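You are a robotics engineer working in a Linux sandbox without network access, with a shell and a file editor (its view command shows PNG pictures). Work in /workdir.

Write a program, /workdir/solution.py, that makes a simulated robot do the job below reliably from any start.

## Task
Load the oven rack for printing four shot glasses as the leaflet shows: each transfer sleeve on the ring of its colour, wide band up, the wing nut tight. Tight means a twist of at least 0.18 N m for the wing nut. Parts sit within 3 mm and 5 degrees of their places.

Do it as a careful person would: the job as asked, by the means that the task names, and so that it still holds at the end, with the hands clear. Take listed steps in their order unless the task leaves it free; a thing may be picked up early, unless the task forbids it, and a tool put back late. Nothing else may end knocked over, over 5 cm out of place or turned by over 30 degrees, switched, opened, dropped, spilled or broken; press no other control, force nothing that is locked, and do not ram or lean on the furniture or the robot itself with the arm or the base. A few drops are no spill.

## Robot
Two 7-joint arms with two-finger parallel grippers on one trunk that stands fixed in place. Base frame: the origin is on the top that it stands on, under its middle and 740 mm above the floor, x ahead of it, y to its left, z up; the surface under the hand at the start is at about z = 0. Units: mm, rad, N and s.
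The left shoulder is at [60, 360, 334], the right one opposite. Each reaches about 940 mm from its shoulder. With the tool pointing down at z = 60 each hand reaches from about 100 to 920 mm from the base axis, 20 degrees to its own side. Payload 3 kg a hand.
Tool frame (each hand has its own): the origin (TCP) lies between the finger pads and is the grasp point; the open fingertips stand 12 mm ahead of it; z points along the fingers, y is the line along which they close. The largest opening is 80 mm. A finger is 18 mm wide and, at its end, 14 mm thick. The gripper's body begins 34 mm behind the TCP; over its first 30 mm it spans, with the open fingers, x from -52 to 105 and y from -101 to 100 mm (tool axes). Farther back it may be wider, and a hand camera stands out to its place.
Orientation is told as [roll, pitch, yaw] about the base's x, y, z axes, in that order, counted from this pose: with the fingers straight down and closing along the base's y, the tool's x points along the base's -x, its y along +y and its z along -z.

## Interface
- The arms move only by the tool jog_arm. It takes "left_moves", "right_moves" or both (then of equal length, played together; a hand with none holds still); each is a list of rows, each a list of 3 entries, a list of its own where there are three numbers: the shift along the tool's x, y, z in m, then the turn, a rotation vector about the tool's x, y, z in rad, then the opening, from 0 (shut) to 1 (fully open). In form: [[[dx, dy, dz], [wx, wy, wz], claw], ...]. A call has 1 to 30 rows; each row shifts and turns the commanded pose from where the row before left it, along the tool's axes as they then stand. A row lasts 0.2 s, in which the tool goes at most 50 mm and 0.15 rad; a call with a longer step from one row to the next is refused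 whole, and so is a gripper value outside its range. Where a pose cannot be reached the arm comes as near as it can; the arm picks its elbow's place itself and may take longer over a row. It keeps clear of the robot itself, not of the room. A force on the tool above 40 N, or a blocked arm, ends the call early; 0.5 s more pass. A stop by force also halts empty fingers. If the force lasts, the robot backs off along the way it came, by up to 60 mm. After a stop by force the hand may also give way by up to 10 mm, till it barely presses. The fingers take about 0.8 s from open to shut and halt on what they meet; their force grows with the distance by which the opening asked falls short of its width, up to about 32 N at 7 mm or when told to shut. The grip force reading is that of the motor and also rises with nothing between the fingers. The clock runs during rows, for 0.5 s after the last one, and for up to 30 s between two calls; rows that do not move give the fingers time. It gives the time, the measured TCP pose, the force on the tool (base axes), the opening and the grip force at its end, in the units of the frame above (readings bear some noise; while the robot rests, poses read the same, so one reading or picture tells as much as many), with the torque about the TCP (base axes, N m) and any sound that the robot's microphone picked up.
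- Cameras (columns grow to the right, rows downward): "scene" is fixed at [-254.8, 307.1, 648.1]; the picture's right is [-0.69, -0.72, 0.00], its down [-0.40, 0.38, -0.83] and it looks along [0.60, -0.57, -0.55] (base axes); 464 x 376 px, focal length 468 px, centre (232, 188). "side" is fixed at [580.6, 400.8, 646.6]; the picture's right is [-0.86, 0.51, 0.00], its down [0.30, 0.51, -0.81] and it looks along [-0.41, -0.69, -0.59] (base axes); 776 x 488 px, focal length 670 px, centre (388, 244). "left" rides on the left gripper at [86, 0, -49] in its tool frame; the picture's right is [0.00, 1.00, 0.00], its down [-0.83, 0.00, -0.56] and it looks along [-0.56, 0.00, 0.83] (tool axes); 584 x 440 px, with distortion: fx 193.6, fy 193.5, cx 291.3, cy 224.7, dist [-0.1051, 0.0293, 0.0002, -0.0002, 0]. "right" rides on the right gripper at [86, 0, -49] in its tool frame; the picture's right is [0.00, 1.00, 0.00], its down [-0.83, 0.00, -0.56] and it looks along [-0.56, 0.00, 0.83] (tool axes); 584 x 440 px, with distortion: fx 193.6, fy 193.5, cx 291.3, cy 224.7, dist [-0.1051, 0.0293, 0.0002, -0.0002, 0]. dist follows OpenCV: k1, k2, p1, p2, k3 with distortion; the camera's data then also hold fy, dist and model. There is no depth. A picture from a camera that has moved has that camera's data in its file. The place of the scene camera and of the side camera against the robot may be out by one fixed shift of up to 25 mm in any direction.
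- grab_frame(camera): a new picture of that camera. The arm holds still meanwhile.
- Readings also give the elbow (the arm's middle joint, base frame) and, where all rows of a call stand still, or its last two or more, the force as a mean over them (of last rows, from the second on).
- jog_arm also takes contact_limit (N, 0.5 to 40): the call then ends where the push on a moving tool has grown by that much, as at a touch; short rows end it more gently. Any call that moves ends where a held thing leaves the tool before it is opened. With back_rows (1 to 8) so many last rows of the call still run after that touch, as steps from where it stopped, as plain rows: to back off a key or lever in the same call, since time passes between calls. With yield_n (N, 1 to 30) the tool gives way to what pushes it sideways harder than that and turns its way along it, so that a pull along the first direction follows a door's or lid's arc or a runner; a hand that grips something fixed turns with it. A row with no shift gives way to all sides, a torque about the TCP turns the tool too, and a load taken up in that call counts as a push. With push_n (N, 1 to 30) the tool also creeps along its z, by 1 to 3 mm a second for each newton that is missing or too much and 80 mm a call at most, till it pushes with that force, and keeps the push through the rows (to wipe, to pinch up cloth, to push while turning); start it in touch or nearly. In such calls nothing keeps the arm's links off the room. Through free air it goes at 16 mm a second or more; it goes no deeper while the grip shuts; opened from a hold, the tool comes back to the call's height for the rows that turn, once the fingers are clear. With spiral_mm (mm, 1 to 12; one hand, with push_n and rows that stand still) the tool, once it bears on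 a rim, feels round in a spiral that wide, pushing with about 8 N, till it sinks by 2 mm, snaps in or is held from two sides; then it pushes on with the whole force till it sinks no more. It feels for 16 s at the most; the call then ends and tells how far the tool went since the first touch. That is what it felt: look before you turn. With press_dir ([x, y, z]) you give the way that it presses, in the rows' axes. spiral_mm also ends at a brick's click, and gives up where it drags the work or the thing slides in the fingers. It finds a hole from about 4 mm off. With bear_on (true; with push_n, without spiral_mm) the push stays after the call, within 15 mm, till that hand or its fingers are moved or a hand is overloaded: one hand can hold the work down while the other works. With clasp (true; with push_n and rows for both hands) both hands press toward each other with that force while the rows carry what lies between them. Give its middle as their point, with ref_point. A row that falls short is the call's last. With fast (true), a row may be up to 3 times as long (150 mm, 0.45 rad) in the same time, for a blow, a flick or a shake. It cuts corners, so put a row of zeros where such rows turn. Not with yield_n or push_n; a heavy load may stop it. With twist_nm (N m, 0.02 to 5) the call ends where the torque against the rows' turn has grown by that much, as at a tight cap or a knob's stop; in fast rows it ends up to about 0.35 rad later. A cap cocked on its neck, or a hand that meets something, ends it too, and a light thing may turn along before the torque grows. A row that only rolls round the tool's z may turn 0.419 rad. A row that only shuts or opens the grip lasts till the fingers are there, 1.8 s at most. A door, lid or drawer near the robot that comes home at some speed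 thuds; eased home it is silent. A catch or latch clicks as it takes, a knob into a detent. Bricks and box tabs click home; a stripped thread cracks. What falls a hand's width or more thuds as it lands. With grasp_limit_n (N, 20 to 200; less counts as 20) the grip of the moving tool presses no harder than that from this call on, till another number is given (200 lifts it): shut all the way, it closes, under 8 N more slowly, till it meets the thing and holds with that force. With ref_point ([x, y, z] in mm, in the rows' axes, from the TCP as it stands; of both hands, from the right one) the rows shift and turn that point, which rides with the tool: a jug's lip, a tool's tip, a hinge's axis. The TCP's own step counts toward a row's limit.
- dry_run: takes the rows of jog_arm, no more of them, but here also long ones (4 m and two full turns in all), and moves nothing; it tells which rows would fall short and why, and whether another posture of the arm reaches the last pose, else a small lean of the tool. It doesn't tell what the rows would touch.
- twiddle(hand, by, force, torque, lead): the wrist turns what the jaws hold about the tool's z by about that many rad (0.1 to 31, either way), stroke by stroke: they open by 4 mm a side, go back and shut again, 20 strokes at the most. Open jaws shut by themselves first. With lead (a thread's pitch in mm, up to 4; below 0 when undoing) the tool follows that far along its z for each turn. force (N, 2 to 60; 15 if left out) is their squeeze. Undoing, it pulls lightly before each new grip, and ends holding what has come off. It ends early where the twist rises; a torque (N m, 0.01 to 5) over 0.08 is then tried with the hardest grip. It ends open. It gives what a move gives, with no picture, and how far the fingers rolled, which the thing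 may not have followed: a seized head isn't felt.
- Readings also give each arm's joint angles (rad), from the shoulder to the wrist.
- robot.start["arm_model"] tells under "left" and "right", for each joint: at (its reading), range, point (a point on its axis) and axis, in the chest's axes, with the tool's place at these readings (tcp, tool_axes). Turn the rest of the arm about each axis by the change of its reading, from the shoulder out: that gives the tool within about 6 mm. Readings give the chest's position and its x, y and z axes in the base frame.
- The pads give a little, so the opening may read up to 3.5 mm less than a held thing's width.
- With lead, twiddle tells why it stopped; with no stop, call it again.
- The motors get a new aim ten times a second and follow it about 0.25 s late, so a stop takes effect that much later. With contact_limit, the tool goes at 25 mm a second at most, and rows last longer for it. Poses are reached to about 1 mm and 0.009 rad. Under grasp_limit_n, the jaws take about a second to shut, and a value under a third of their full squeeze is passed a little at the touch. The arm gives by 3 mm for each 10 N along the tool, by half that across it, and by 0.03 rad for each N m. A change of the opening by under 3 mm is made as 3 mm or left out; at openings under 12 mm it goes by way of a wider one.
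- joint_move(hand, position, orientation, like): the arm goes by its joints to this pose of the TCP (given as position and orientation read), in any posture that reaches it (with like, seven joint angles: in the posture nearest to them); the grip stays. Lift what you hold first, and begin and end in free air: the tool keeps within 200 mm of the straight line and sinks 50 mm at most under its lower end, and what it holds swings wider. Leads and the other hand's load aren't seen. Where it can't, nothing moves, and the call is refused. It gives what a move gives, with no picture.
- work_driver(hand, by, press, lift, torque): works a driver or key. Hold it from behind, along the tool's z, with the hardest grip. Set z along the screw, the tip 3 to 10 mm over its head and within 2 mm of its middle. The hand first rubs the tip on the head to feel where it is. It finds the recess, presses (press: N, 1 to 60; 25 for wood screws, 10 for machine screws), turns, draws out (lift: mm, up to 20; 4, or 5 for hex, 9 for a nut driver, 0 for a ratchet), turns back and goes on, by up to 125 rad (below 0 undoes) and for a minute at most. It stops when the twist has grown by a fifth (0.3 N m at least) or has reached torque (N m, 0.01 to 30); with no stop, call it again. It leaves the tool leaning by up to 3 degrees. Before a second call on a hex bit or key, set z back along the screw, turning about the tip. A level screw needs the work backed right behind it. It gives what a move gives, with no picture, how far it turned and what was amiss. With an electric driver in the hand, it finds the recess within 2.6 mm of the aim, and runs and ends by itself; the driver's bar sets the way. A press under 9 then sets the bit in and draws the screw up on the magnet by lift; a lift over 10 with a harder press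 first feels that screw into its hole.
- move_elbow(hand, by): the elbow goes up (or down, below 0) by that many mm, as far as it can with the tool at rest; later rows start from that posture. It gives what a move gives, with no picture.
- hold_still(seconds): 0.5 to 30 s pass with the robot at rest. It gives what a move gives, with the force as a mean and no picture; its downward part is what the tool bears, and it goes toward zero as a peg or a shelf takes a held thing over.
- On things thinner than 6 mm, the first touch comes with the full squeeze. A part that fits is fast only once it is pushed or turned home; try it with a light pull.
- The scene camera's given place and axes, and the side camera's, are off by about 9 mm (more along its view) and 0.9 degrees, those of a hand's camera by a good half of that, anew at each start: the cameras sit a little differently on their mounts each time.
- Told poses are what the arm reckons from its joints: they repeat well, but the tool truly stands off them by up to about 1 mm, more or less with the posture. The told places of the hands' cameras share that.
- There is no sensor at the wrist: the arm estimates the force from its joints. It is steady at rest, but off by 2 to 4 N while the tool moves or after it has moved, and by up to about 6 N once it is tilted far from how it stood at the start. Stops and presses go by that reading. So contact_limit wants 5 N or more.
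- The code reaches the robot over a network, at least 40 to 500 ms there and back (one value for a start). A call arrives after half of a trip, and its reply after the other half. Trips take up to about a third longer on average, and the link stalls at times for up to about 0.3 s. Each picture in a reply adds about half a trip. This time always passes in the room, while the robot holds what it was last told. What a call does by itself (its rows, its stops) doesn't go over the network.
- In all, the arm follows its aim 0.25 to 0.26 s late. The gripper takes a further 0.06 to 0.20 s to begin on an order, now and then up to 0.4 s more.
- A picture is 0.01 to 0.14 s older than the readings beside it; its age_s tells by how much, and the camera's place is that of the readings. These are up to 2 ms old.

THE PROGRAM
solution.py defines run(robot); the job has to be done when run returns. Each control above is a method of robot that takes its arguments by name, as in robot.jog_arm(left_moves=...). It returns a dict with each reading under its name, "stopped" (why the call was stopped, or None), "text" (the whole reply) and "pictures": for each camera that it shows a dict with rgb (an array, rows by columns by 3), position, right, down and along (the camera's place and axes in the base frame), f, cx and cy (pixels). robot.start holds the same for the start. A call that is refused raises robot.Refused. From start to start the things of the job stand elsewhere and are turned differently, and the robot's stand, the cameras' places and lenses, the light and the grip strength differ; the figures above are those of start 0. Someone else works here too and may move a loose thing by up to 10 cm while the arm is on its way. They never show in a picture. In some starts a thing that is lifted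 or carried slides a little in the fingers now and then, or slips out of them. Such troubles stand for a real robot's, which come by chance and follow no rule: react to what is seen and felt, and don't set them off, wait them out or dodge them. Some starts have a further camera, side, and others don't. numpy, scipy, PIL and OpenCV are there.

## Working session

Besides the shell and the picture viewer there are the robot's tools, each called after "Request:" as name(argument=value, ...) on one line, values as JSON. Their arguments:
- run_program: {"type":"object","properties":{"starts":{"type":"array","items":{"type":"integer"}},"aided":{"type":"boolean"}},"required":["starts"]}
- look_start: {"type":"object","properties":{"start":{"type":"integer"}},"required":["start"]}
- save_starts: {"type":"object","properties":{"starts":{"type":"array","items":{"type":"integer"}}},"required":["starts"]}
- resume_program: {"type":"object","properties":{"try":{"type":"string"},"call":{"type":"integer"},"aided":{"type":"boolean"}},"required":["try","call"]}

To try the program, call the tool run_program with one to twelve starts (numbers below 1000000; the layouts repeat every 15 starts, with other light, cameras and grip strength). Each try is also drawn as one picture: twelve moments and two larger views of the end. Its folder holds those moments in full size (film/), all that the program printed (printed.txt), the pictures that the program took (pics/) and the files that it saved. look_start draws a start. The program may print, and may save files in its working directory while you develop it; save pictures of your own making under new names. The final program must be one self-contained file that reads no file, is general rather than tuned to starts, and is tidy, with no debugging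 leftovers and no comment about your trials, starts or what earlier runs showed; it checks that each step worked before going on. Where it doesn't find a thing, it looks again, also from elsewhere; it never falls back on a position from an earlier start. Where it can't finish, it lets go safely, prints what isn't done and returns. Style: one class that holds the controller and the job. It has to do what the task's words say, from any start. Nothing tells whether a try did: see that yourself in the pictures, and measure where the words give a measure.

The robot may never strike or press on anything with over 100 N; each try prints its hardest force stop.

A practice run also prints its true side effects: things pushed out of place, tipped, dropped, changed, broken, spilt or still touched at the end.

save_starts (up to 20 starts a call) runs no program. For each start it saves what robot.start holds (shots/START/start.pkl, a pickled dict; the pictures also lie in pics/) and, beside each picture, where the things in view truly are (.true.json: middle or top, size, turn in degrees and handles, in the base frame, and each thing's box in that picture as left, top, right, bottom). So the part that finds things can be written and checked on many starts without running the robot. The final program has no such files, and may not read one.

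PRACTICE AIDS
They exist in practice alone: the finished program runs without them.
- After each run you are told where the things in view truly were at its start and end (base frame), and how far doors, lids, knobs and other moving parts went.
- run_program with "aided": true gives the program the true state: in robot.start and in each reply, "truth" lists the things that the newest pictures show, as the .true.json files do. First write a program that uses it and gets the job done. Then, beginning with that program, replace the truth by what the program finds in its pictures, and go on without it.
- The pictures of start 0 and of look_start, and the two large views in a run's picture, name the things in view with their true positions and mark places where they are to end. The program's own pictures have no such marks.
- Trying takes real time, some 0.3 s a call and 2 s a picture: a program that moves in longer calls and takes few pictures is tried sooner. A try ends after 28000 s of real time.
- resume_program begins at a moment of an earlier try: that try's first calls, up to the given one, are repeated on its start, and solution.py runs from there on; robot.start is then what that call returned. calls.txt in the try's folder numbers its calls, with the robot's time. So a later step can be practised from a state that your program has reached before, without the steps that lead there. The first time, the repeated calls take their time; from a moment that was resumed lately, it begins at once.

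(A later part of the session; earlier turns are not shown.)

```bash
cd /workdir; cat src/c_see.py
```

```text
    # ---- seeing ----

    def look(self):
        """A picture from the hand's camera, with all that is needed to measure in it."""
        picture = self.robot.grab_frame(camera=self.hand)['pictures'][self.hand]
        rgb = cv2.GaussianBlur(picture['rgb'].astype(np.float32), (0, 0), .6)
        shade = np.log(rgb + 20)
        tcp, axes = self.pose()
        finger = FINGER + [0, self.reading('width') / 2, 0, 1.5]
        robot = [placed(np.vstack([finger, finger * [1, -1, 1, 1]]), axes, tcp), self.other_arm()]
        robot += arm_balls(self.hand, self.reading('joint angles'))[:3]
        told = Rotation.from_matrix(np.stack([picture[key] for key in ('right', 'down', 'along')], 1)).as_matrix()
        view = SimpleNamespace(
            rgb=rgb, told=(picture['position'], told), focal=(picture['f'], picture['fy']), dist=picture['dist'],
            centre=(picture['cx'] - .5, picture['cy'] - .5), robot=np.vstack(robot), load=placed(self.load(), axes, tcp),
            floor=np.median(length(shade[2:] - shade[:-2])), grey=np.median(rgb[::4, ::4]),
            white=np.median(chroma(rgb[::4, ::4]), (0, 1)))
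        return remount(view, self.mount[self.hand])

    def views_from(self, stations, origin=(0, 0, 0)):
        """Pictures from those stations (x, y, z, yaw, pitch in degrees) that the hand can get to."""
        views = []
        for x, y, z, yaw, pitch in stations:
            axes = attitude(np.radians(yaw + np.array([0, -12, 12])), np.radians(pitch))
            points = (np.add(origin, (x, y, z)) - axes @ EYE)[:, None]
            ease, q = self.postures(points, axes, self.opening[self.hand], self.posts())
            if ease.max() > .3 and self.travel(q[(ease - [0, .2, .2]).argmax()]):
                views.append(self.look())
        return views

    def blockers(self, *left_out):
        """The balls of all known parts that may hide something."""
        return np.vstack([NO_BALLS] + [balls_of(part) for part in self.parts
                                       if not any(part is other for other in left_out)])

    def refit(self, item, views, reaches=(4, 2.5, 1.5), rise=.001, tilt=.001):
        """A copy of a thing, moved to where the pictures show it, with the quality of the fit."""
        def stage(view):
            return lambda p: (view, item.foot + p[:3], Rotation.from_rotvec(p[3:] / 50).as_matrix() @ item.axes)

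        blockers, found = self.blockers(item), copy(item)
        views = sorted((view for view in views if in_sight(view, item.foot[None] + 10 * UP)[0]),
                       key=lambda view: length(view.eye - item.foot))[:8] or views[:1]
        spread = (8, 8, rise, tilt, tilt, 8 if item.lean or item.name not in ROUND else .001)
        fitted, found.quality = match([(item.name, blockers, stage(view)) for view in views], spread, reaches)
        put(found, *stage(None)(fitted)[1:])
        return found

    def spot_rack(self, views):
        """Where the four coloured rings most likely lie."""
        layers = [from_above(view, PLATE) for view in views]
        tint = blend([(chroma(rgb) - view.white, weight) for view, (rgb, weight) in zip(views, layers)])
        rings = {}
        for colour in PEGS:
            like = likeness(tint, colour).astype(np.float32)
            rings[colour] = cv2.filter2D(like, -1, disc(24, 36)) - cv2.filter2D(like, -1, disc(39, 47))
        best = (-1, None)
        for yaw in np.radians(np.arange(0, 360, 2)):
            scores = np.array([np.roll(rings[colour], -np.rint(turn(2, yaw)[:2, :2] @ peg / CELL).astype(int), (0, 1))
                               for colour, peg in PEGS.items()])
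            score = scores.mean(0) + scores.min(0)
            if score.max() > best[0]:
                best = score.max(), thing('rack', next(peaks(score, 1, 0))[0], fold(yaw))
        return best[1]

    def rings_agree(self, rack, views):
        """Whether the rings in sight have the colours that they would have with the rack at that place."""
        marks = []
        for view, (colour, peg) in product(views, PEGS.items()):
            points = rack.foot + circle(RING_RADIUS - 5, PLATE, peg) @ rack.axes.T
            rgb = sample(view.rgb, project(view, points))[in_sight(view, points, self.blockers())]
            marks += list(likeness(chroma(rgb) - view.white, colour))
        return np.mean(marks or 0) > .35

    def sight_rack(self, view, rise=.001):
        """Looks whether the rack is still about where it was, and takes over its place."""
        rack = self.refit(self.rack, [view], (8, 6, 4, 2.5, 1.5), rise)
        seen = rack.quality > .4 and self.rings_agree(rack, [view])
        if seen:
            self.move_rack(rack)
        return seen

    def calibrate(self, rack, views):
        """Fits the rack, with its load, and the camera's seat on the hand together; False if they are not borne out."""
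        def stage(view, item, mount):
            return lambda p: (remount(view, mount + p[3:]),
                              rack.foot + (*p[:2], 0) + turn(2, p[2] / 100) @ (item.foot - rack.foot),
                              turn(2, p[2] / 100) @ item.axes)

        before, fits = self.rack, []
        self.move_rack(rack)
        items = [rack] + [part for part in self.parts if part.seat and part.name in ('wrap', 'cross')]
        for tilt in [np.zeros(3), *circle(3.5, 0, count=8)]:
            mount = self.mount[self.hand] + (0, 0, 0, *tilt)
            sights = [(item.name, self.blockers(item), stage(view, item, mount)) for view in views for item in items]
            fits.append((*match(sights, [30] * 3 + [10] * 3 + [2] * 3, (8, 6, 4, 3, 2, 1.5, 1.5)), mount))
            if fits[-1][1] > .55:
                break
        fitted, quality, mount = max(fits, key=lambda fit: fit[1])
        remounted = [remount(view, mount + fitted[3:]) for view in views]
        self.move_rack(thing('rack', rack.foot + (*fitted[:2], 0), rack.yaw + fitted[2] / 100))
        if quality < .4 or not self.rings_agree(self.rack, remounted):
            self.move_rack(before)
            return False
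        self.mount[self.hand], views[:] = mount + fitted[3:], remounted
        return True

    def find_rack(self, views):
        return len(views) > 2 and (self.rack and self.calibrate(self.rack, views) or self.calibrate(self.spot_rack(views), views))

    def move_rack(self, rack):
        """Takes over a new place of the rack, for all that sits on it too."""
        for part in self.parts:
            if part.seat:
                change = rack.axes @ self.rack.axes.T
                put(part, rack.foot + change @ (part.foot - self.rack.foot), change @ part.axes)
        self.rack = rack

    def spot_parts(self, views, name, count):
        """Up to so many parts of a sort that stand on the table: by rim and colour, then by their whole outline."""
        z = {'cross': 2., 'nut': 12.}.get(name, SORTS[name].height)
        inside = blend([(np.dstack([chroma(rgb) - view.white, rgb.mean(2) / view.grey]), weight)
                        for view in views for rgb, weight in [from_above(view, z)]])
        inside = cv2.filter2D(inside.astype(np.float32), -1, disc(0, .8 * SORTS[name].radius))
        tint, grey = inside[..., :2], inside[..., 2]
        colours = np.array([likeness(tint, colour) for colour in PEGS])
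        suits = {'glass': (grey > .6) & (length(tint) < .25), 'sleeve': colours.max(0) > .3,
                 'nut': likeness(tint, 'brass') > .3}.get(name, (grey < .75) & (length(tint) < .3))
        yaws, field = [0.] if name in ROUND else np.arange(0, 2 * np.pi / SORTS[name].fold, .08), edges_from_above(views, z)
        scores = np.array([outline_score(field, thing(name, (0, 0, 0), yaw)) for yaw in yaws])
        score = scores.max(0) * (suits & (self.off_rack(table_points(0)) > 5))
        turned, colour, found, kept = scores.argmax(0), colours.argmax(0), [], []
        for foot, cell in peaks(score, count + 3, 25):
            part = self.refit(thing(name, foot, yaws[turned[cell]], colour=name == 'sleeve' and list(PEGS)[colour[cell]]), views)
            part.quality += .3 * score[cell]
            if score[cell] > .2 and part.quality > .57:
                found.append(part)
        for part in sorted(found, key=lambda part: -part.quality):
            if all(length(part.foot - other.foot) > 25 and (not part.colour or part.colour != other.colour) for other in kept):
                kept.append(part)
        return kept[:count]

    def fallen_fits(self, views, name, lean):
        """Fits of a round part, started with a lean at the free places where its outline shows best."""
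        sort, places, height = SORTS[name], table_points(0), middle_of(lying(name, (0, 0), 0., lean=lean))[2]
        yaws, field = np.arange(0, np.pi, .07), edges_from_above(views, height)
        scores = np.array([outline_score(field, lying(name, (0, 0), yaw, lean=lean)) for yaw in yaws])
        taken = np.vstack([self.blockers(), self.clutter[self.clutter[:, 3] > 2 * height + 12]])[:, :2]
        free = (cKDTree(taken).query(places[..., :2])[0] > sort.radius + 4) & (places[..., 1] > self.wall + sort.radius - 8)
        near = cKDTree(self.ground).query(places[..., :2])[0] < 130
        score, turned = scores.max(0) * (free & near & (self.off_rack(places) > -20)), scores.argmax(0)
        colour, flat = name == 'sleeve' and min(set(PEGS) - {part.colour for part in self.parts}), lean == np.pi / 2
        for (middle, cell), along, flip in product(peaks(score, 16, 12), (-12, 0, 12), (0,) if flat else (0, np.pi)):
            yaw, propped = yaws[turned[cell]] + flip, {} if flat and self.off_rack(middle) > 45 else dict(rise=6, tilt=4)
            yield self.refit(lying(name, middle + along * heading(yaw), yaw, colour, lean), views, SEARCH, **propped)

    def spot_fallen(self, views, name):
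        """A round part that lies on its side or leans on something, if there is one; takes more pictures of its ends."""
        fits = [fit for lean in (np.pi / 2, 1., .7) for fit in self.fallen_fits(views, name, lean)]
        part = max(fits, key=lambda fit: fit.quality - .15 * abs(fit.axes[2, 2]))
        if part.quality < .42:
            return []
        views += self.views_from([(*out * heading(part.yaw)[:2], z, 0, 34) for out, z in END_STATIONS], middle_of(part))
        part = self.refit(part, views, **dict(rise=6, tilt=4) if abs(part.axes[2, 2]) > .05 else {})
        way = max(both_ways(part), key=lambda way: self.topness(way, views) + .15 * way.axes[2, 2])
        return [way] if part.quality > .5 + .15 * abs(part.axes[2, 2]) else []

    def spot_dropped_nut(self, views):
        """The nut in whatever way it has come to lie, if it is there: by its colour, then by its outline."""
        brass = blend([(likeness(chroma(rgb) - view.white, 'brass')[..., None], weight)
                       for view in views for rgb, weight in [from_above(view, 10)]])
        score, found = cv2.filter2D(brass[..., 0], -1, disc(0, 14)), []
        for (middle, cell), yaw, lean in product(peaks(score, 2, 40), YAWS[::4], np.radians([0, 90, 126, 170])):
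            nut = thing('nut', middle, yaw, lean)
            put(nut, middle + 10 * (UP - nut.axes[:, 2]), nut.axes @ turn(2, np.pi / 2))
            found.append(self.refit(nut, views, SEARCH, rise=4, tilt=10))
            found[-1].quality += 2 * score[cell]
        nut = max(found, key=lambda fit: fit.quality)
        nut.lean = np.arccos(nut.axes[2, 2])
        upright = thing('nut', nut.foot * (1, 1, nut.foot[2] > 4), nut.yaw)
        return [nut if nut.lean > .55 else upright] if nut.quality > 1.4 else []

    def walls(self, part, views, heights):
        """The chroma and the brightness of a round part's wall at some heights, for each picture that shows it there."""
        for view in views:
            eye = (view.eye - part.foot) @ part.axes - heights[-1] * UP
            rim = (SORTS[part.name].radius + .5) * heading(np.arctan2(eye[1], eye[0]) + np.linspace(-.4, .4, 5))
            points = part.foot + (rim + np.outer(heights, UP)[:, None]) @ part.axes.T
            seen = in_sight(view, points, self.blockers(part))
            if length(eye[:2]) > .3 * length(eye) and seen.mean() > .6:
                rgb = sample(view.rgb, project(view, points))[seen]
                yield chroma(rgb) - view.white, rgb.max(-1).mean() / view.grey

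    def topness(self, part, views):
        """How much a lying part's top looks like one: a sleeve has its wide band there, a glass no shadowed mouth."""
        if part.name == 'sleeve':
            return np.median([length(tint).mean() - .5 for tint, _ in self.walls(part, views, BAND)] or 0)
        points, marks = part.foot + np.array([[(x, y, 80) for y in (-5, 0, 5)] for x in (-8, 10)]) @ part.axes.T, []
        for view in views:
            ray = view.eye - points[0, 1]
            if ray @ part.axes[:, 2] > .3 * length(ray) and in_sight(view, points, self.blockers()).all():
                upper, lower = sample(view.rgb, project(view, points))
                marks.append(np.log(upper.mean() / lower.mean()))
        return np.median(marks or 0)

    def shows(self, part, views):
        """Whether the pictures bear out a part on its seat: a sleeve by its wide band, a wrap by its dark, plain wall."""
        if part.name == 'sleeve':
            return np.median([likeness(tint, part.seat).mean() for tint, _ in self.walls(part, views, BAND)] or 1) > .25
        if part.name == 'wrap':
            return np.median([light + 2 * length(tint).mean() for tint, light in self.walls(part, views, MOTIF)] or 0) < .75
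        return self.refit(part, views, rise=3).quality > .35

    def off_rack(self, points):
        return (abs((points - self.rack.foot) @ self.rack.axes)[..., :2] - PLATE_HALF).max(-1)

    def find_wall(self, views):
        """The first long line on the table beyond the rack and the parts, else a line just beyond them."""
        outermost = min(item.foot[1] for item in self.parts + [self.rack])
        field, places = edges_from_above(views, 0), table_points(0)
        lines = cv2.blur(-field[abs(places[:, 0, 0] - 300) < 220, :, 0].mean(0)[None], (3, 1))[0]
        lines[places[0, :, 1] > outermost - 25] = 0
        return places[0, lines.argmax(), 1] + 3 if lines.max() > .4 else outermost - 45

    def map_clutter(self, views):
        """Upright posts that cover all else that stands on the table; specks in the air are left out."""
        clouds = [stereo(view, sorted(views, key=lambda other: length(other.eye - view.eye)
                                      + 200 * length(other.axes[:, 2] - view.axes[:, 2]))[1:5]) for view in views]
        sure = [cloud[cKDTree(np.vstack(clouds[:k] + clouds[k + 1:])).query(cloud, 4)[0][:, -1] < 7]
                for k, cloud in enumerate(clouds)]
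        points = np.vstack(sure)
        points = points[(points[:, 2] > 12) & (self.off_rack(points) > 14) & (points[:, 1] > self.wall + 25)
                        & (length(points[:, :2] - SHOULDER[:2]) > 130) & (length(points[:, :2] + SHOULDER[:2] * (-1, 1)) > 130)]
        known = self.blockers()
        points = points[(length(points[:, None, :2] - known[:, :2]) - known[:, 3]).min(1, initial=99) > 13]
        points = points[cKDTree(points).query(points, 12)[0][:, -1] < 15]
        uncovered, posts = points[np.argsort(-points[:, 2])], []
        while len(uncovered):
            x, y, z = uncovered[0]
            radius = 6 + z / 16
            if np.ptp(points[length(points[:, :2] - (x, y)) < 3 * radius], axis=0).max() > z / 4:
                posts.append((x, y, radius, z + 3))
            uncovered = uncovered[length(uncovered[:, :2] - (x, y)) > 1.4 * radius]
        return np.reshape(posts, (-1, 4))

    def survey(self, doubted=None):
        """Finds the rack, the loose parts and all that is in the way, each time from somewhat different places.

        doubted: a sort whose seated parts have to be seen again.
        """
        self.parts = [part for part in self.parts if part.seat]
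        self.clutter, offset = np.vstack([self.clutter, UNSEEN]), self.random.uniform(-20, 20, 3) * bool(self.rack)
        views = self.views_from(HIGH_STATIONS, offset)
        if not self.find_rack(views):
            views += self.views_from(SPARE_STATIONS, offset)
            if not self.find_rack(views):
                raise Unfinished('the rack is not to be seen')
        high = len(views)
        views += self.views_from(RACK_STATIONS, self.rack.foot)
        self.calibrate(self.rack, views)
        self.parts = [part for part in self.parts if part.name != doubted or self.shows(part, views)]
        for spare in (SPARE_STATIONS, ()):
            self.parts = [part for part in self.parts if part.seat]
            if doubted == 'nut' and self.missing('nut'):
                self.parts += self.spot_dropped_nut(views)
            for name in ('sleeve', 'wrap', 'cross', 'nut', 'glass'):
                self.parts += self.spot_parts(views, name, self.missing(name)) if self.missing(name) else []
            if not any(map(self.missing, SORTS)):
                break
            views += self.views_from(spare, offset)
        for part in self.parts:
            if not part.seat:
                found = self.refit(part, views, (2, 1.5))
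                propped = self.refit(part, views, (8, 6, 4, 2.5, 1.5), rise=8, tilt=8)
                if propped.quality > found.quality + .12 and propped.foot[2] > 2:
                    found = propped
                put(part, found.foot, found.axes)
                self.ground = np.vstack([self.ground, part.foot[:2]])
        self.wall = self.find_wall(views)
        self.clutter = self.map_clutter(views[:high])
        for name in filter(self.missing, ROUND):
            self.parts += self.spot_fallen(views, name)
            self.clutter = self.map_clutter(views[:high])

    def missing(self, name):
        return len(self.seats(name)) - sum(part.name == name for part in self.parts)
```

```bash
cd /workdir; cat src/e_job.py src/c_init.py src/f_tail.py
```

```text
    # ---- handling one part ----

    def carry_to(self, foot, yaw, **options):
        """Moves the hand straight so that its part is square to the table at a place; False if it does not get there."""
        axes = turn(2, yaw) @ turn(1, self.held.lean) @ self.held.axes.T
        tcp = foot - axes @ self.held.foot
        return self.line(tcp, axes, **options) and length(self.pose()[0] - tcp) < 4

    def held_pose(self):
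        tcp, axes = self.pose()
        return tcp + axes @ self.held.foot, axes @ self.held.axes

    def hangs(self):
        """Whether the fingers still have their part."""
        return abs(self.reading('width') - self.held.sort.width) < 3.5 and self.reading('finger_force') > 1.2

    def has_slid(self):
        return (PADS - self.held.foot) @ self.held.axes[:, 2] > self.held.sort.hold + 4

    def measure_held(self, view):
        """Finds how the part sits in the fingers."""
        held, (tcp, tool), view = self.held, self.pose(), copy(view)
        up, view.load = held.axes[:, 2], NO_BALLS
        frame = np.stack([np.cross((0, 1, 0), up), (0, 1, 0), up], 1)
        spread = (2, 1, 1, .5, 1.5, .001 if held.name in ROUND else 2)

        def in_hand(p):
            spin = Rotation.from_rotvec(frame @ p[3:] / 50).as_matrix()
            return PADS + spin @ (held.foot - PADS) + frame @ p[:3], spin @ held.axes

        def fit(guess):
            def stage(p):
                foot, axes = in_hand(guess + p)
                return view, tcp + tool @ foot, tool @ axes

            fitted, quality = match([(held.name, NO_BALLS, stage)], spread, SEARCH)
            return quality, guess + fitted

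        quality, change = fit(np.zeros(6))
        if quality < .55:
            guesses = product(range(5, -21, -5), (-10, 0, 10), (0,) if held.name in ROUND else (-6.5, 0, 6.5))
            fits = [fit(np.array([0, 0, drop, 0., tilt, spin])) for drop, tilt, spin in guesses]
            merits = [found - .004 * (abs(p[2]) + abs(p[5])) - .012 * abs(p[4]) for found, p in fits]
            if max(merits) > quality + .04:
                quality, change = fit(fits[np.argmax(merits)][1])
        if quality > .33:
            held.foot, held.axes = in_hand(change)

    def sight(self, part):
        """Looks whether a loose part is still about where it was, and takes over its place."""
        found = self.refit(part, [self.look()], (6, 4, 2.5, 1.5))
        if found.quality > .35:
            put(part, found.foot, found.axes)
        return found.quality > .35

    def fetch(self, part, hold):
        """Takes a part from the table; True once it hangs in the fingers at the hover."""
        sort, way, axes = hold.sort, hold.pick, attitude(hold.pick.yaw, hold.pick.pitch)
        if not self.travel(way.q):
            return False
        self.grip(sort.opening)
        grasp, start = thing(part.name, PADS, part.yaw, part.lean), part.yaw
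        grasp.axes, grasp.sort = axes.T @ grasp.axes, sort
        grasp.foot = PADS - sort.hold * grasp.axes[:, 2] - (0, hold.side * sort.aside, 0)

        def reach(height, **options):
            tool = part.axes @ grasp.axes.T
            tcp = part.foot + height * UP - tool @ grasp.foot
            return self.line(tcp, tool, **options) and length(self.pose()[0] - tcp) < 4

        care = dict(contact_limit=10) if self.leeway else {}
        there = self.sight(part) and reach(25, **care) and self.sight(part) and reach(22, **care) and reach(0, contact_limit=7)
        self.held = grasp
        if there:
            self.grip(sort.squeeze)
            there = self.hangs()
        if not there:
            self.grip(sort.opening)
        foot = self.held_pose()[0]
        self.carry_to(np.array([*foot[:2], max(foot[2], clear_height(part))]), part.yaw, step=8.)
        self.carry_to(way.hover, start)
        if there and self.hangs():
            self.parts = [other for other in self.parts if other is not part]
            self.measure_held(self.look())
            return True
        self.held = None
        return False

    def aim(self, seat):
        """Measures the rack and the held part in one picture; gives the place for its foot, or None if the rack is gone."""
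        view = self.look()
        self.measure_held(view)
        rings = self.rack.foot + np.vstack(SHAPES['rack'].rims) @ self.rack.axes.T
        if not self.sight_rack(view, rise=1) and in_sight(view, rings, self.blockers()).mean() > .25:
            return None
        return self.goal(self.held.name, seat).foot

    def insert(self, seat, yaw):
        """Lowers the held part onto its peg or rod; True once it is down."""
        sort = SORTS[self.held.name]
        for attempt in range(4):
            for _ in range(4):
                foot = self.aim(seat)
                if foot is None or not self.hangs():
                    return False
                above = foot + (sort.entry + 7 - sort.seat) * UP
                now, axes = self.held_pose()
                if length((now - above) * (1, 1, .1)) < .5 and length(axes[:2, 2]) < .02:
                    break
                if not self.carry_to(above, yaw) and self.now['stopped']:
                    return False
            down = foot + (sort.release - sort.seat) * UP
            if self.carry_to(above - 11 * UP, yaw, step=2.5, contact_limit=6):
                self.carry_to(down - 1.5 * UP, yaw, contact_limit=6)
            elif attempt and not sort.soft:
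                self.jog([(np.zeros(3), np.zeros(3))] * 3, push_n=8, spiral_mm=3, press_dir=(-UP @ self.pose()[1]).tolist())
                self.measure_held(self.look())
                self.carry_to(self.held_pose()[0], yaw)
            if self.held_pose()[0][2] < down[2] + min((sort.entry - sort.release) / 3, 7):
                return True
            self.carry_to(above, yaw, step=8.)
        return False

    def square(self, yaw):
        """Turns the seated cross back by as much as it has turned in the fingers."""
        self.measure_held(self.look())
        (tcp, tool), axes = self.pose(), self.held_pose()[1]
        self.line(tcp, turn(2, fold(yaw - np.arctan2(axes[1, 0], axes[0, 0]))) @ tool)

    def stand(self, foot, yaw):
        """Lowers the held part onto the table; True once it is down."""
        self.measure_held(self.look())
        self.carry_to(foot + 25 * UP, yaw)
        self.carry_to(foot - UP, yaw, contact_limit=6)
        return self.held_pose()[0][2] < foot[2] + 20

    def deliver(self, part, goal, way, yaw):
        """Takes the held part to a place, lets go of it there and draws back; True if it is seen there."""
        sort = self.held.sort
        if not (self.travel(way.q) and self.hangs()):
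            return False
        self.held.lean = goal.lean
        down = self.insert(goal.seat, yaw) if goal.seat else self.stand(goal.foot, yaw)
        foot = self.held_pose()[0]
        if down and goal.seat and part.name == 'cross':
            self.square(yaw)
        if down:
            self.grip(sort.opening)
        self.carry_to(np.array([*foot[:2], max(foot[2], clear_height(goal))]), yaw)
        self.carry_to(way.hover, yaw)
        if not down:
            return False
        self.held, part.seat, part.lean = None, goal.seat, goal.lean
        view, foot[2] = self.look(), goal.foot[2]
        spins = np.arange(-12, 12) * np.pi / 48 if part.name == 'cross' else [0.]
        found = max((self.refit(thing(part.name, foot, yaw + spin, goal.lean), [view]) for spin in spins),
                    key=lambda fit: fit.quality)
        put(part, foot, found.axes)
        self.parts.append(part)
        return found.quality > .25

    def transfer(self, part, goal, hold):
        """Takes a part to a place on the rack or on the table, else back; True if it is seen at the goal."""
        yaw = hold.place.yaw + part.yaw - hold.pick.yaw
        if part.name == 'cross':
            yaw = yaw - fold(yaw - goal.yaw, np.pi / 2)
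        if self.fetch(part, hold) and self.has_slid() and self.deliver(part, copy(part), hold.pick, part.yaw):
            self.fetch(part, hold)
        way = hold.place if self.held else hold.pick
        if self.held and self.deliver(part, goal, way, yaw) and (self.in_place(part) or not goal.seat):
            return True
        self.mishaps.append(way.q)
        if self.held and self.hangs():
            self.deliver(part, copy(part), hold.pick, part.yaw)
        if self.held and self.hangs():
            raise Unfinished(f'a {part.name} could not be put down')
        self.held = None
        self.grip(hold.sort.opening)
        return False

    def free_spots(self, part):
        """Places amid those where parts have stood, well apart and in easy reach, with the most room around them."""
        spots = table_points(0, 10).reshape(-1, 3)
        hull = cv2.convexHull(np.float32(self.ground))
        known = np.array([cv2.pointPolygonTest(hull, spot[:2], True) for spot in spots]) > -25
        spots = spots[known & (abs(length((spots - SHOULDER)[:, :2]) - 350) < 130) & (self.off_rack(spots) > 45)]
        room = self.room_gap(np.hstack([spots + 40 * UP, np.zeros((len(spots), 1))])[:, None], self.posts(part))
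        chosen = []
        for spot in spots[np.argsort(-room)][:(room > SORTS[part.name].radius + 15).sum()]:
            if all(length(spot - other) > 40 for other in chosen):
                chosen.append(spot)
        return chosen[:12]

    def access(self, part, options, posts):
        """How well the hand gets at a part, summed over some holds."""
        return sum(np.clip(max(way.ease for way in self.strokes(part, hold, posts)), 0, .5) for hold in options)

    def relay(self, part, goal, least):
        """A free spot from where a part can be taken in a better hold, and the hold to get it there; or None.

        A part on its side is stood up, or else laid down where it can be stood up from.
        """
        stands = [thing(part.name, spot, np.arctan2(*(spot - SHOULDER)[1::-1])) for spot in self.free_spots(part)]
        stops = [(stand, goal) for stand in stands]
        posts = self.posts(part)
        if not stands or self.access(part, holds(part), posts) <= least / 2:
            return None
        if part.lean:
            upright = max(stands, key=lambda stand: self.access(stand, holds(part)[:4], posts))
            beds = [lying(part.name, stand.foot, yaw) for stand in stands for yaw in YAWS[::4]]
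            stops += [(bed, upright) for bed in beds if self.room_gap(balls_of(bed), posts) > 5]
        for stop, end in stops:
            first = self.plan_transfer(part, stop)
            if first and first.ease > least:
                second = self.plan_transfer(stop, end, part)
                if second and second.ease > least:
                    return stop, first
        return None

    def plan_nudge(self, part, posts):
        """The way to swivel or push a fallen part to where it can be taken."""
        best, least = SimpleNamespace(ease=0.), min(self.leeway + 2, self.room_gap(balls_of(part), posts) - .5)
        for beds, ways in [*swivels(part), *pushes(part)] if part.lean else ():
            if best.ease > .5 or min(self.room_gap(balls_of(bed), posts) for bed in beds) < least:
                continue
            access = self.access(beds[-1], holds(part), posts)
            for way in ways if access > best.ease else ():
                points = np.array([way.start + 140 * UP, way.start, way.end, way.end + 110 * UP])
                ease, q = self.postures(np.tile(points, (len(way.axes), 1, 1)), way.axes, way.opening, posts)
                gap = ball_gap(placed(hand_balls(self.hand, way.opening), way.axes, way.start), balls_of(part))
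                ease = np.minimum(ease, access) * (gap > way.margin)
                if ease.max() > best.ease:
                    best, way.ease, way.q, way.axes = way, ease.max(), q[ease.argmax()], way.axes[ease.argmax()]
        return best

    def nudge(self, part):
        """Gets a fallen part into the open without lifting it; False if there is no way to."""
        way = self.plan_nudge(part, self.posts(part))
        if way.ease < .04:
            return False
        self.mishaps.append(way.q)
        if self.travel(way.q):
            self.grip(way.opening)
            if self.line(way.start, way.axes, contact_limit=7):
                self.line(way.end, way.axes, contact_limit=7)
                self.grip(min(way.opening, 2 * SORTS[part.name].radius - 2))
                self.grip(way.opening)
            self.line(self.pose()[0] + 110 * UP)
        return True

    def plan_clearing(self, part):
        """A loose neighbour that keeps the hand from a part, a free spot for it, and the hold; or None."""
        others = sorted((other for other in self.parts if not other.seat and other is not part),
                        key=lambda other: length(other.foot - middle_of(part)))
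        rooms = [self.posts(part, *others[:count]) for count in range(5)]
        gains = np.diff([self.access(part, holds(part), posts) or min(self.plan_nudge(part, posts).ease, .3) for posts in rooms])
        for other in (other for other, gain in zip(others, gains) if gain > .15):
            for spot in self.free_spots(other):
                stop = thing(other.name, spot, other.yaw)
                away = length(spot - middle_of(part)) > max(160, length(other.foot - middle_of(part)) + 40)
                hold = away and self.plan_transfer(other, stop)
                if hold:
                    return other, stop, hold
        return None

    def shift_rack(self, to):
        """Lifts the rack a little by its rod and stands it at a place close by; True if it is seen afterwards."""
        best = (.15,)
        posts = self.posts()
        posts = posts[length(posts[:, :2] - self.rack.foot[:2]) > 8]
        for pitch in np.radians([34, 26, 42, 50]):
            axes = attitude(YAWS, pitch)
            pads = np.array([(*self.rack.foot[:2], 150), (*self.rack.foot[:2], ROD_HOLD), (*to, ROD_HOLD), (*to, 150)])
            ease, q = self.postures(pads - apply(axes, PADS)[:, None], axes, 30, posts)
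            best = max(best, (ease.max(), axes[ease.argmax()], q[ease.argmax()]), key=lambda option: option[0])
        if len(best) == 1 or not self.travel(best[2]):
            return True
        self.grip(30)
        if not self.sight_rack(self.look()):
            return False
        start, there, lead = self.rack.foot, np.array([*to, 0.]), ROD_HOLD * UP - best[1] @ PADS
        if self.line(start + lead + 30 * UP, best[1]) and self.line(start + lead, best[1], contact_limit=7):
            self.grip(0, grasp_limit_n=20)
            if self.grip(0, grasp_limit_n=200) > 4:
                self.line(start + lead + 7 * UP, step=3.)
                self.line(there + lead + 7 * UP, step=4.)
                self.line(there + lead - UP, step=2.)
            self.grip(30)
        foot = (self.pose()[0] - lead) * (1, 1, 0)
        self.line(foot + lead + 45 * UP, best[1])
        self.shifted = self.shifted + (foot - start)[:2]
        self.move_rack(thing('rack', foot, self.rack.yaw))
        return self.sight_rack(self.look())

    def make_room(self):
        """Shifts the rack if that brings its pegs into better reach."""
        for _ in range(3):
            to = self.plan_rack_shift()
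            if to is None or self.shift_rack(to):
                return
            self.survey()

    # ---- the wing nut ----

    def floor_ways(self, spot, yaws, pitch, posts):
        """For each tool yaw, the way straight down until the open hand is just above a spot on the table."""
        axes = attitude(yaws, np.radians(pitch))
        balls = placed(hand_balls(self.hand, 60), axes[0], np.zeros(3))
        tcp = np.array([*spot[:2], max(1 - (balls[:, 2] - balls[:, 3]).min(), 1.2 + abs(axes[0, 2]) @ (9, 0, 12))])
        ease, q = self.postures(np.tile([tcp + 130 * UP, tcp], (len(yaws), 1, 1)), axes, 60, posts)
        return [SimpleNamespace(tcp=tcp, axes=axes[k], ease=ease[k], q=q[k]) for k in range(len(yaws))]

    def plan_rescue(self, nut):
        """The ways to take a dropped nut and to set it down where it can be turned again, if possible nearer to upright."""
        posts, yaw = self.posts(nut), np.arctan2(-nut.axes[0, 0], nut.axes[1, 0])
        yaw += np.pi * (nut.axes[:, 2] @ heading(yaw) < 0)
        posts[length(posts[:, :2] - nut.foot[:2]) < 120, 2:] -= self.leeway
        spots = self.free_spots(nut)
        rightings = sorted(RIGHTINGS * bool(nut.lean), key=lambda way: max(np.degrees(nut.lean) - abs(way[2] - way[1]), 30))
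        for skew, before, after in rightings + REMOVALS:
            pick, = self.floor_ways(nut.foot + 16 * nut.axes[:, 2], [yaw + np.radians(skew)], before, posts)
            best = (0, None)
            for spot in spots if pick.ease > .1 else ():
                again = self.floor_ways(spot, YAWS + np.radians(RIGHTINGS[0][0] - skew), RIGHTINGS[0][1], posts)
                again = np.mean([np.roll(np.clip([way.ease for way in again], 0, .6), k) for k in range(-3, 4)], 0)
                for place, later in zip(self.floor_ways(spot, YAWS, after, posts), again):
                    best = max(best, ((place.ease > .1) * (min(place.ease, .4) + later), place), key=lambda option: option[0])
            if best[0]:
                return pick, best[1]
        return None, None

    def rescue(self, nut):
        """Takes a dropped nut, by the tips of its wings if it can, and sets it down better; False if there is no way to."""
        pick, place = self.plan_rescue(nut)
        if not (pick and self.travel(pick.q)):
            return False
        self.grip(60)
        if all(self.line(pick.tcp + height * UP, pick.axes, contact_limit=7) for height in (25, 1)):
            self.line(pick.tcp - 2.8 * UP, pick.axes, step=.3)
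            self.grip(0)
        self.line(self.pose()[0] + 130 * UP)
        for way in (place, pick):
            if 1.5 < self.reading('width') < 50 and self.travel(way.q):
                self.line(way.tcp + 2 * UP, way.axes, contact_limit=6)
                self.grip(60)
                self.line(way.tcp + 130 * UP)
        return True

    def plan_turning(self, nut):
        """The yaw and posture above the nut from which the hand, pointing down, can roll by half a turn."""
        points = np.tile(nut.foot + np.outer([75, 16, 8], UP), (len(YAWS), 1, 1))
        posts = self.posts(nut)
        ease, q = self.postures(points, attitude(YAWS, 0), 56, posts[length(posts[:, :2] - nut.foot[:2]) > 8], np.pi + .1)
        return SimpleNamespace(ease=ease.max(), q=q[ease.argmax()], yaw=YAWS[ease.argmax()])

    def nut_views(self, way):
        """Three pictures over half a turn of the hand above the nut."""
        if not self.travel(way.q):
            raise Unfinished('the hand has no way to the wing nut')
        views = [self.look()]
        for _ in range(2):
            self.roll(np.pi / 2)
            views.append(self.look())
        return views

    def spot_nut(self, views):
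        """The nut's height and yaw on its rod, by its colour."""
        yaws, feet = np.arange(0, np.pi, .05), self.rack.foot + np.outer(np.arange(92, 122, .5), UP)
        points = feet[:, None, None] + BRASS @ inverse(turn(2, yaws))
        score = np.mean([sample(likeness(chroma(view.rgb) - view.white, 'brass').astype(np.float32), project(view, points))
                         for view in views], (0, 3))
        height, yaw = np.unravel_index(cv2.GaussianBlur(score, (0, 0), 1.5).argmax(), score.shape)
        if score[height, yaw] < .6:
            raise Unfinished('the wing nut is not to be seen on its rod')
        return thing('nut', feet[height], yaws[yaw], seat='rod')

    def run_down(self, tcp, spare):
        """Turns the nut by half turns until it holds the twist twice running. spare: the roll left for the first stroke."""
        stalls, twist = 0, 0.
        for _ in range(40):
            if self.grip(0) < 10:
                break
            made = self.roll(spare, .13, twist_nm=.3)
            stalls = stalls + 1 if self.now['stopped'] and made < .25 else 0
            if self.now['stopped']:
                made += self.roll(min(spare - made, .1), .05)
            spare, loaded = spare - made, self.reading('wrist_torque')[2]
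            self.grip(56)
            before, twist = twist, loaded - self.reading('wrist_torque')[2]
            if before > SNUG and twist > TIGHT and made < 1 or stalls == 4:
                return True
            if spare < .1:
                spare -= self.roll(-np.pi)
                self.line(tcp, attitude(self.reading('orientation')[2], 0))
        self.grip(56)
        return False

    def tighten(self):
        """Tightens the wing nut with the left hand, which has the room to roll above it."""
        if not self.travel(AWAY):
            raise Unfinished('the right arm cannot make room at the wing nut')
        self.hand = 'left'
        way = self.plan_turning(next(part for part in self.parts if part.name == 'nut'))
        if way.ease <= 0:
            raise Unfinished('the hand has no room to turn the wing nut')
        self.grip(56)
        views = self.nut_views(way)
        self.find_rack(views)
        nut = loose = self.spot_nut(views)
        for _ in range(3):
            spare = (nut.yaw - way.yaw) % np.pi
            self.roll(-spare)
            tcp, axes = self.on_rack(0, 0, NUT_SEAT + 15.5), attitude(way.yaw + spare - np.pi, 0)
            tight = self.line(tcp + 32 * UP, axes) and self.line(tcp, axes, contact_limit=7) and self.run_down(tcp, spare)
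            self.line(self.pose()[0] + 65 * UP)
            nut = self.spot_nut(self.nut_views(way))
            if tight and nut.foot[2] < max(NUT_SEAT + 2, loose.foot[2] - 6):
                return
        raise Unfinished('the wing nut is not tight')

    # ---- the job ----

    def seats(self, name):
        """The places of a sort on the rack, the nearest to the arm first."""
        if name in ('cross', 'nut'):
            return ['rod']
        return sorted(PEGS, key=lambda colour: length((self.on_rack(*PEGS[colour], 0) - SHOULDER)[:2]))

    def goal(self, name, seat):
        return thing(name, self.on_rack(*PEGS.get(seat, (0, 0)), SORTS[name].seat),
                     self.rack.yaw + np.pi / 4 * (name == 'cross'), seat=seat)

    def in_place(self, part):
        """Whether a part is on its seat, and the cross square over the glasses."""
        return part.seat and (part.name != 'cross' or abs(fold(part.yaw - self.goal('cross', 'rod').yaw, np.pi / 2)) < ASKEW)

    def open_seats(self, name):
        taken = [part.seat for part in self.parts if part.name == name and self.in_place(part)]
        return [seat for seat in self.seats(name) if seat not in taken]

    def plan_next(self, name):
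        """The handiest transfer that brings a part of a sort nearer to one of the open seats; or None."""
        loose = sorted((part for part in self.parts if part.name == name and not self.in_place(part)),
                       key=lambda part: -length((part.foot - SHOULDER)[:2]))
        pairs = [(part, self.goal(name, seat)) for seat in self.open_seats(name)
                 for part in loose if part.colour in (False, seat) and not (part.lean and name == 'nut')]
        if not pairs:
            return None
        options = []
        for part, goal in pairs if name == 'sleeve' else pairs[:len(loose)]:
            hold = None if part.lean and name == 'wrap' else self.plan_transfer(part, goal)
            options.append((hold.ease if hold else -1, part, goal, hold))
            if options[-1][0] > .5:
                break
        ease, part, goal, hold = max(options, key=lambda option: option[0])
        if ease < .25 and not part.seat:
            goal, hold = self.relay(part, goal, max(ease + .15, 0)) or (goal, hold)
        return (part, goal, hold) if hold else self.plan_clearing(part)

    def load_next(self, name):
        """Makes the next transfer, at need with less than the usual margins; False if the table has to be surveyed."""
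        last_resort = self.rescue if name == 'nut' else self.nudge
        for leeway in (0., 2., 4.):
            self.leeway = leeway
            plan = self.plan_next(name)
            done = plan and self.transfer(*plan)
            if plan or any(last_resort(part) for part in self.parts if part.name == name):
                break
        self.leeway = 0.
        return done

    def inspect(self, name):
        """Whether all parts of a sort are seen on their seats from around the rack."""
        views = self.views_from(RACK_STATIONS, self.rack.foot)
        return all(self.shows(part, views) for part in self.parts if part.name == name)

    def load_all(self, name):
        """One step of the leaflet."""
        setbacks, place = 0, None
        for _ in range(24):
            if name != 'nut' and (place is None or length(self.rack.foot - place) > 10):
                self.make_room()
                place = self.rack.foot
            if not self.open_seats(name):
                if name == 'nut' or self.inspect(name):
                    return
            elif self.load_next(name):
                continue
            setbacks += 1
            if setbacks > 9:
                break
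            self.survey(name)
            if not self.open_seats(name):
                return
        raise Unfinished(f'a {name} is not to be seen' if self.missing(name) else f'a {name} would not go on the rack')

    def withdraw(self):
        """Stands down whatever is still held and takes the hand out of the way."""
        if self.held and self.hangs():
            self.line(self.pose()[0] - self.held_pose()[0][2] * UP, contact_limit=6)
            self.grip(self.held.sort.opening)
        self.held, tcp = None, self.pose()[0]
        self.line(np.array([*tcp[:2], max(tcp[2], 180)]), contact_limit=15)
        self.travel(PARKED)

    def run(self):
        steps = ['the glasses', 'the sleeves', 'the wraps', 'the cross', 'the wing nut', 'tightening it']
        try:
            for hand in SIDE:
                self.hand = hand
                self.line(np.array([*self.pose()[0][:2], max(self.pose()[0][2], 380)]))
            self.travel(PARKED)
            self.hand = 'right'
            self.survey()
            for name in SORTS:
                self.load_all(name)
                steps.pop(0)
            self.tighten()
            print('The rack is loaded and the wing nut is tight.')
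        except (Unfinished, self.robot.Refused) as reason:
            print(f'Stopped: {reason}. Not done: {", ".join(steps)}.')
        self.withdraw()


class RackLoader:
    """The controller and the job. One hand works at a time."""

    def __init__(self, robot):
        self.robot, self.now = robot, robot.start
        self.hand, self.held = 'right', None
        self.opening = {hand: 80. for hand in SIDE}
        self.mount = {hand: np.zeros(6) for hand in SIDE}
        self.random = np.random.default_rng(0)
        self.rack, self.parts, self.clutter, self.wall = None, [], UNSEEN, -570.
        self.shifted, self.ground, self.mishaps, self.leeway = np.zeros(2), np.zeros((0, 2)), [], 0.


def run(robot):
    RackLoader(robot).run()
```

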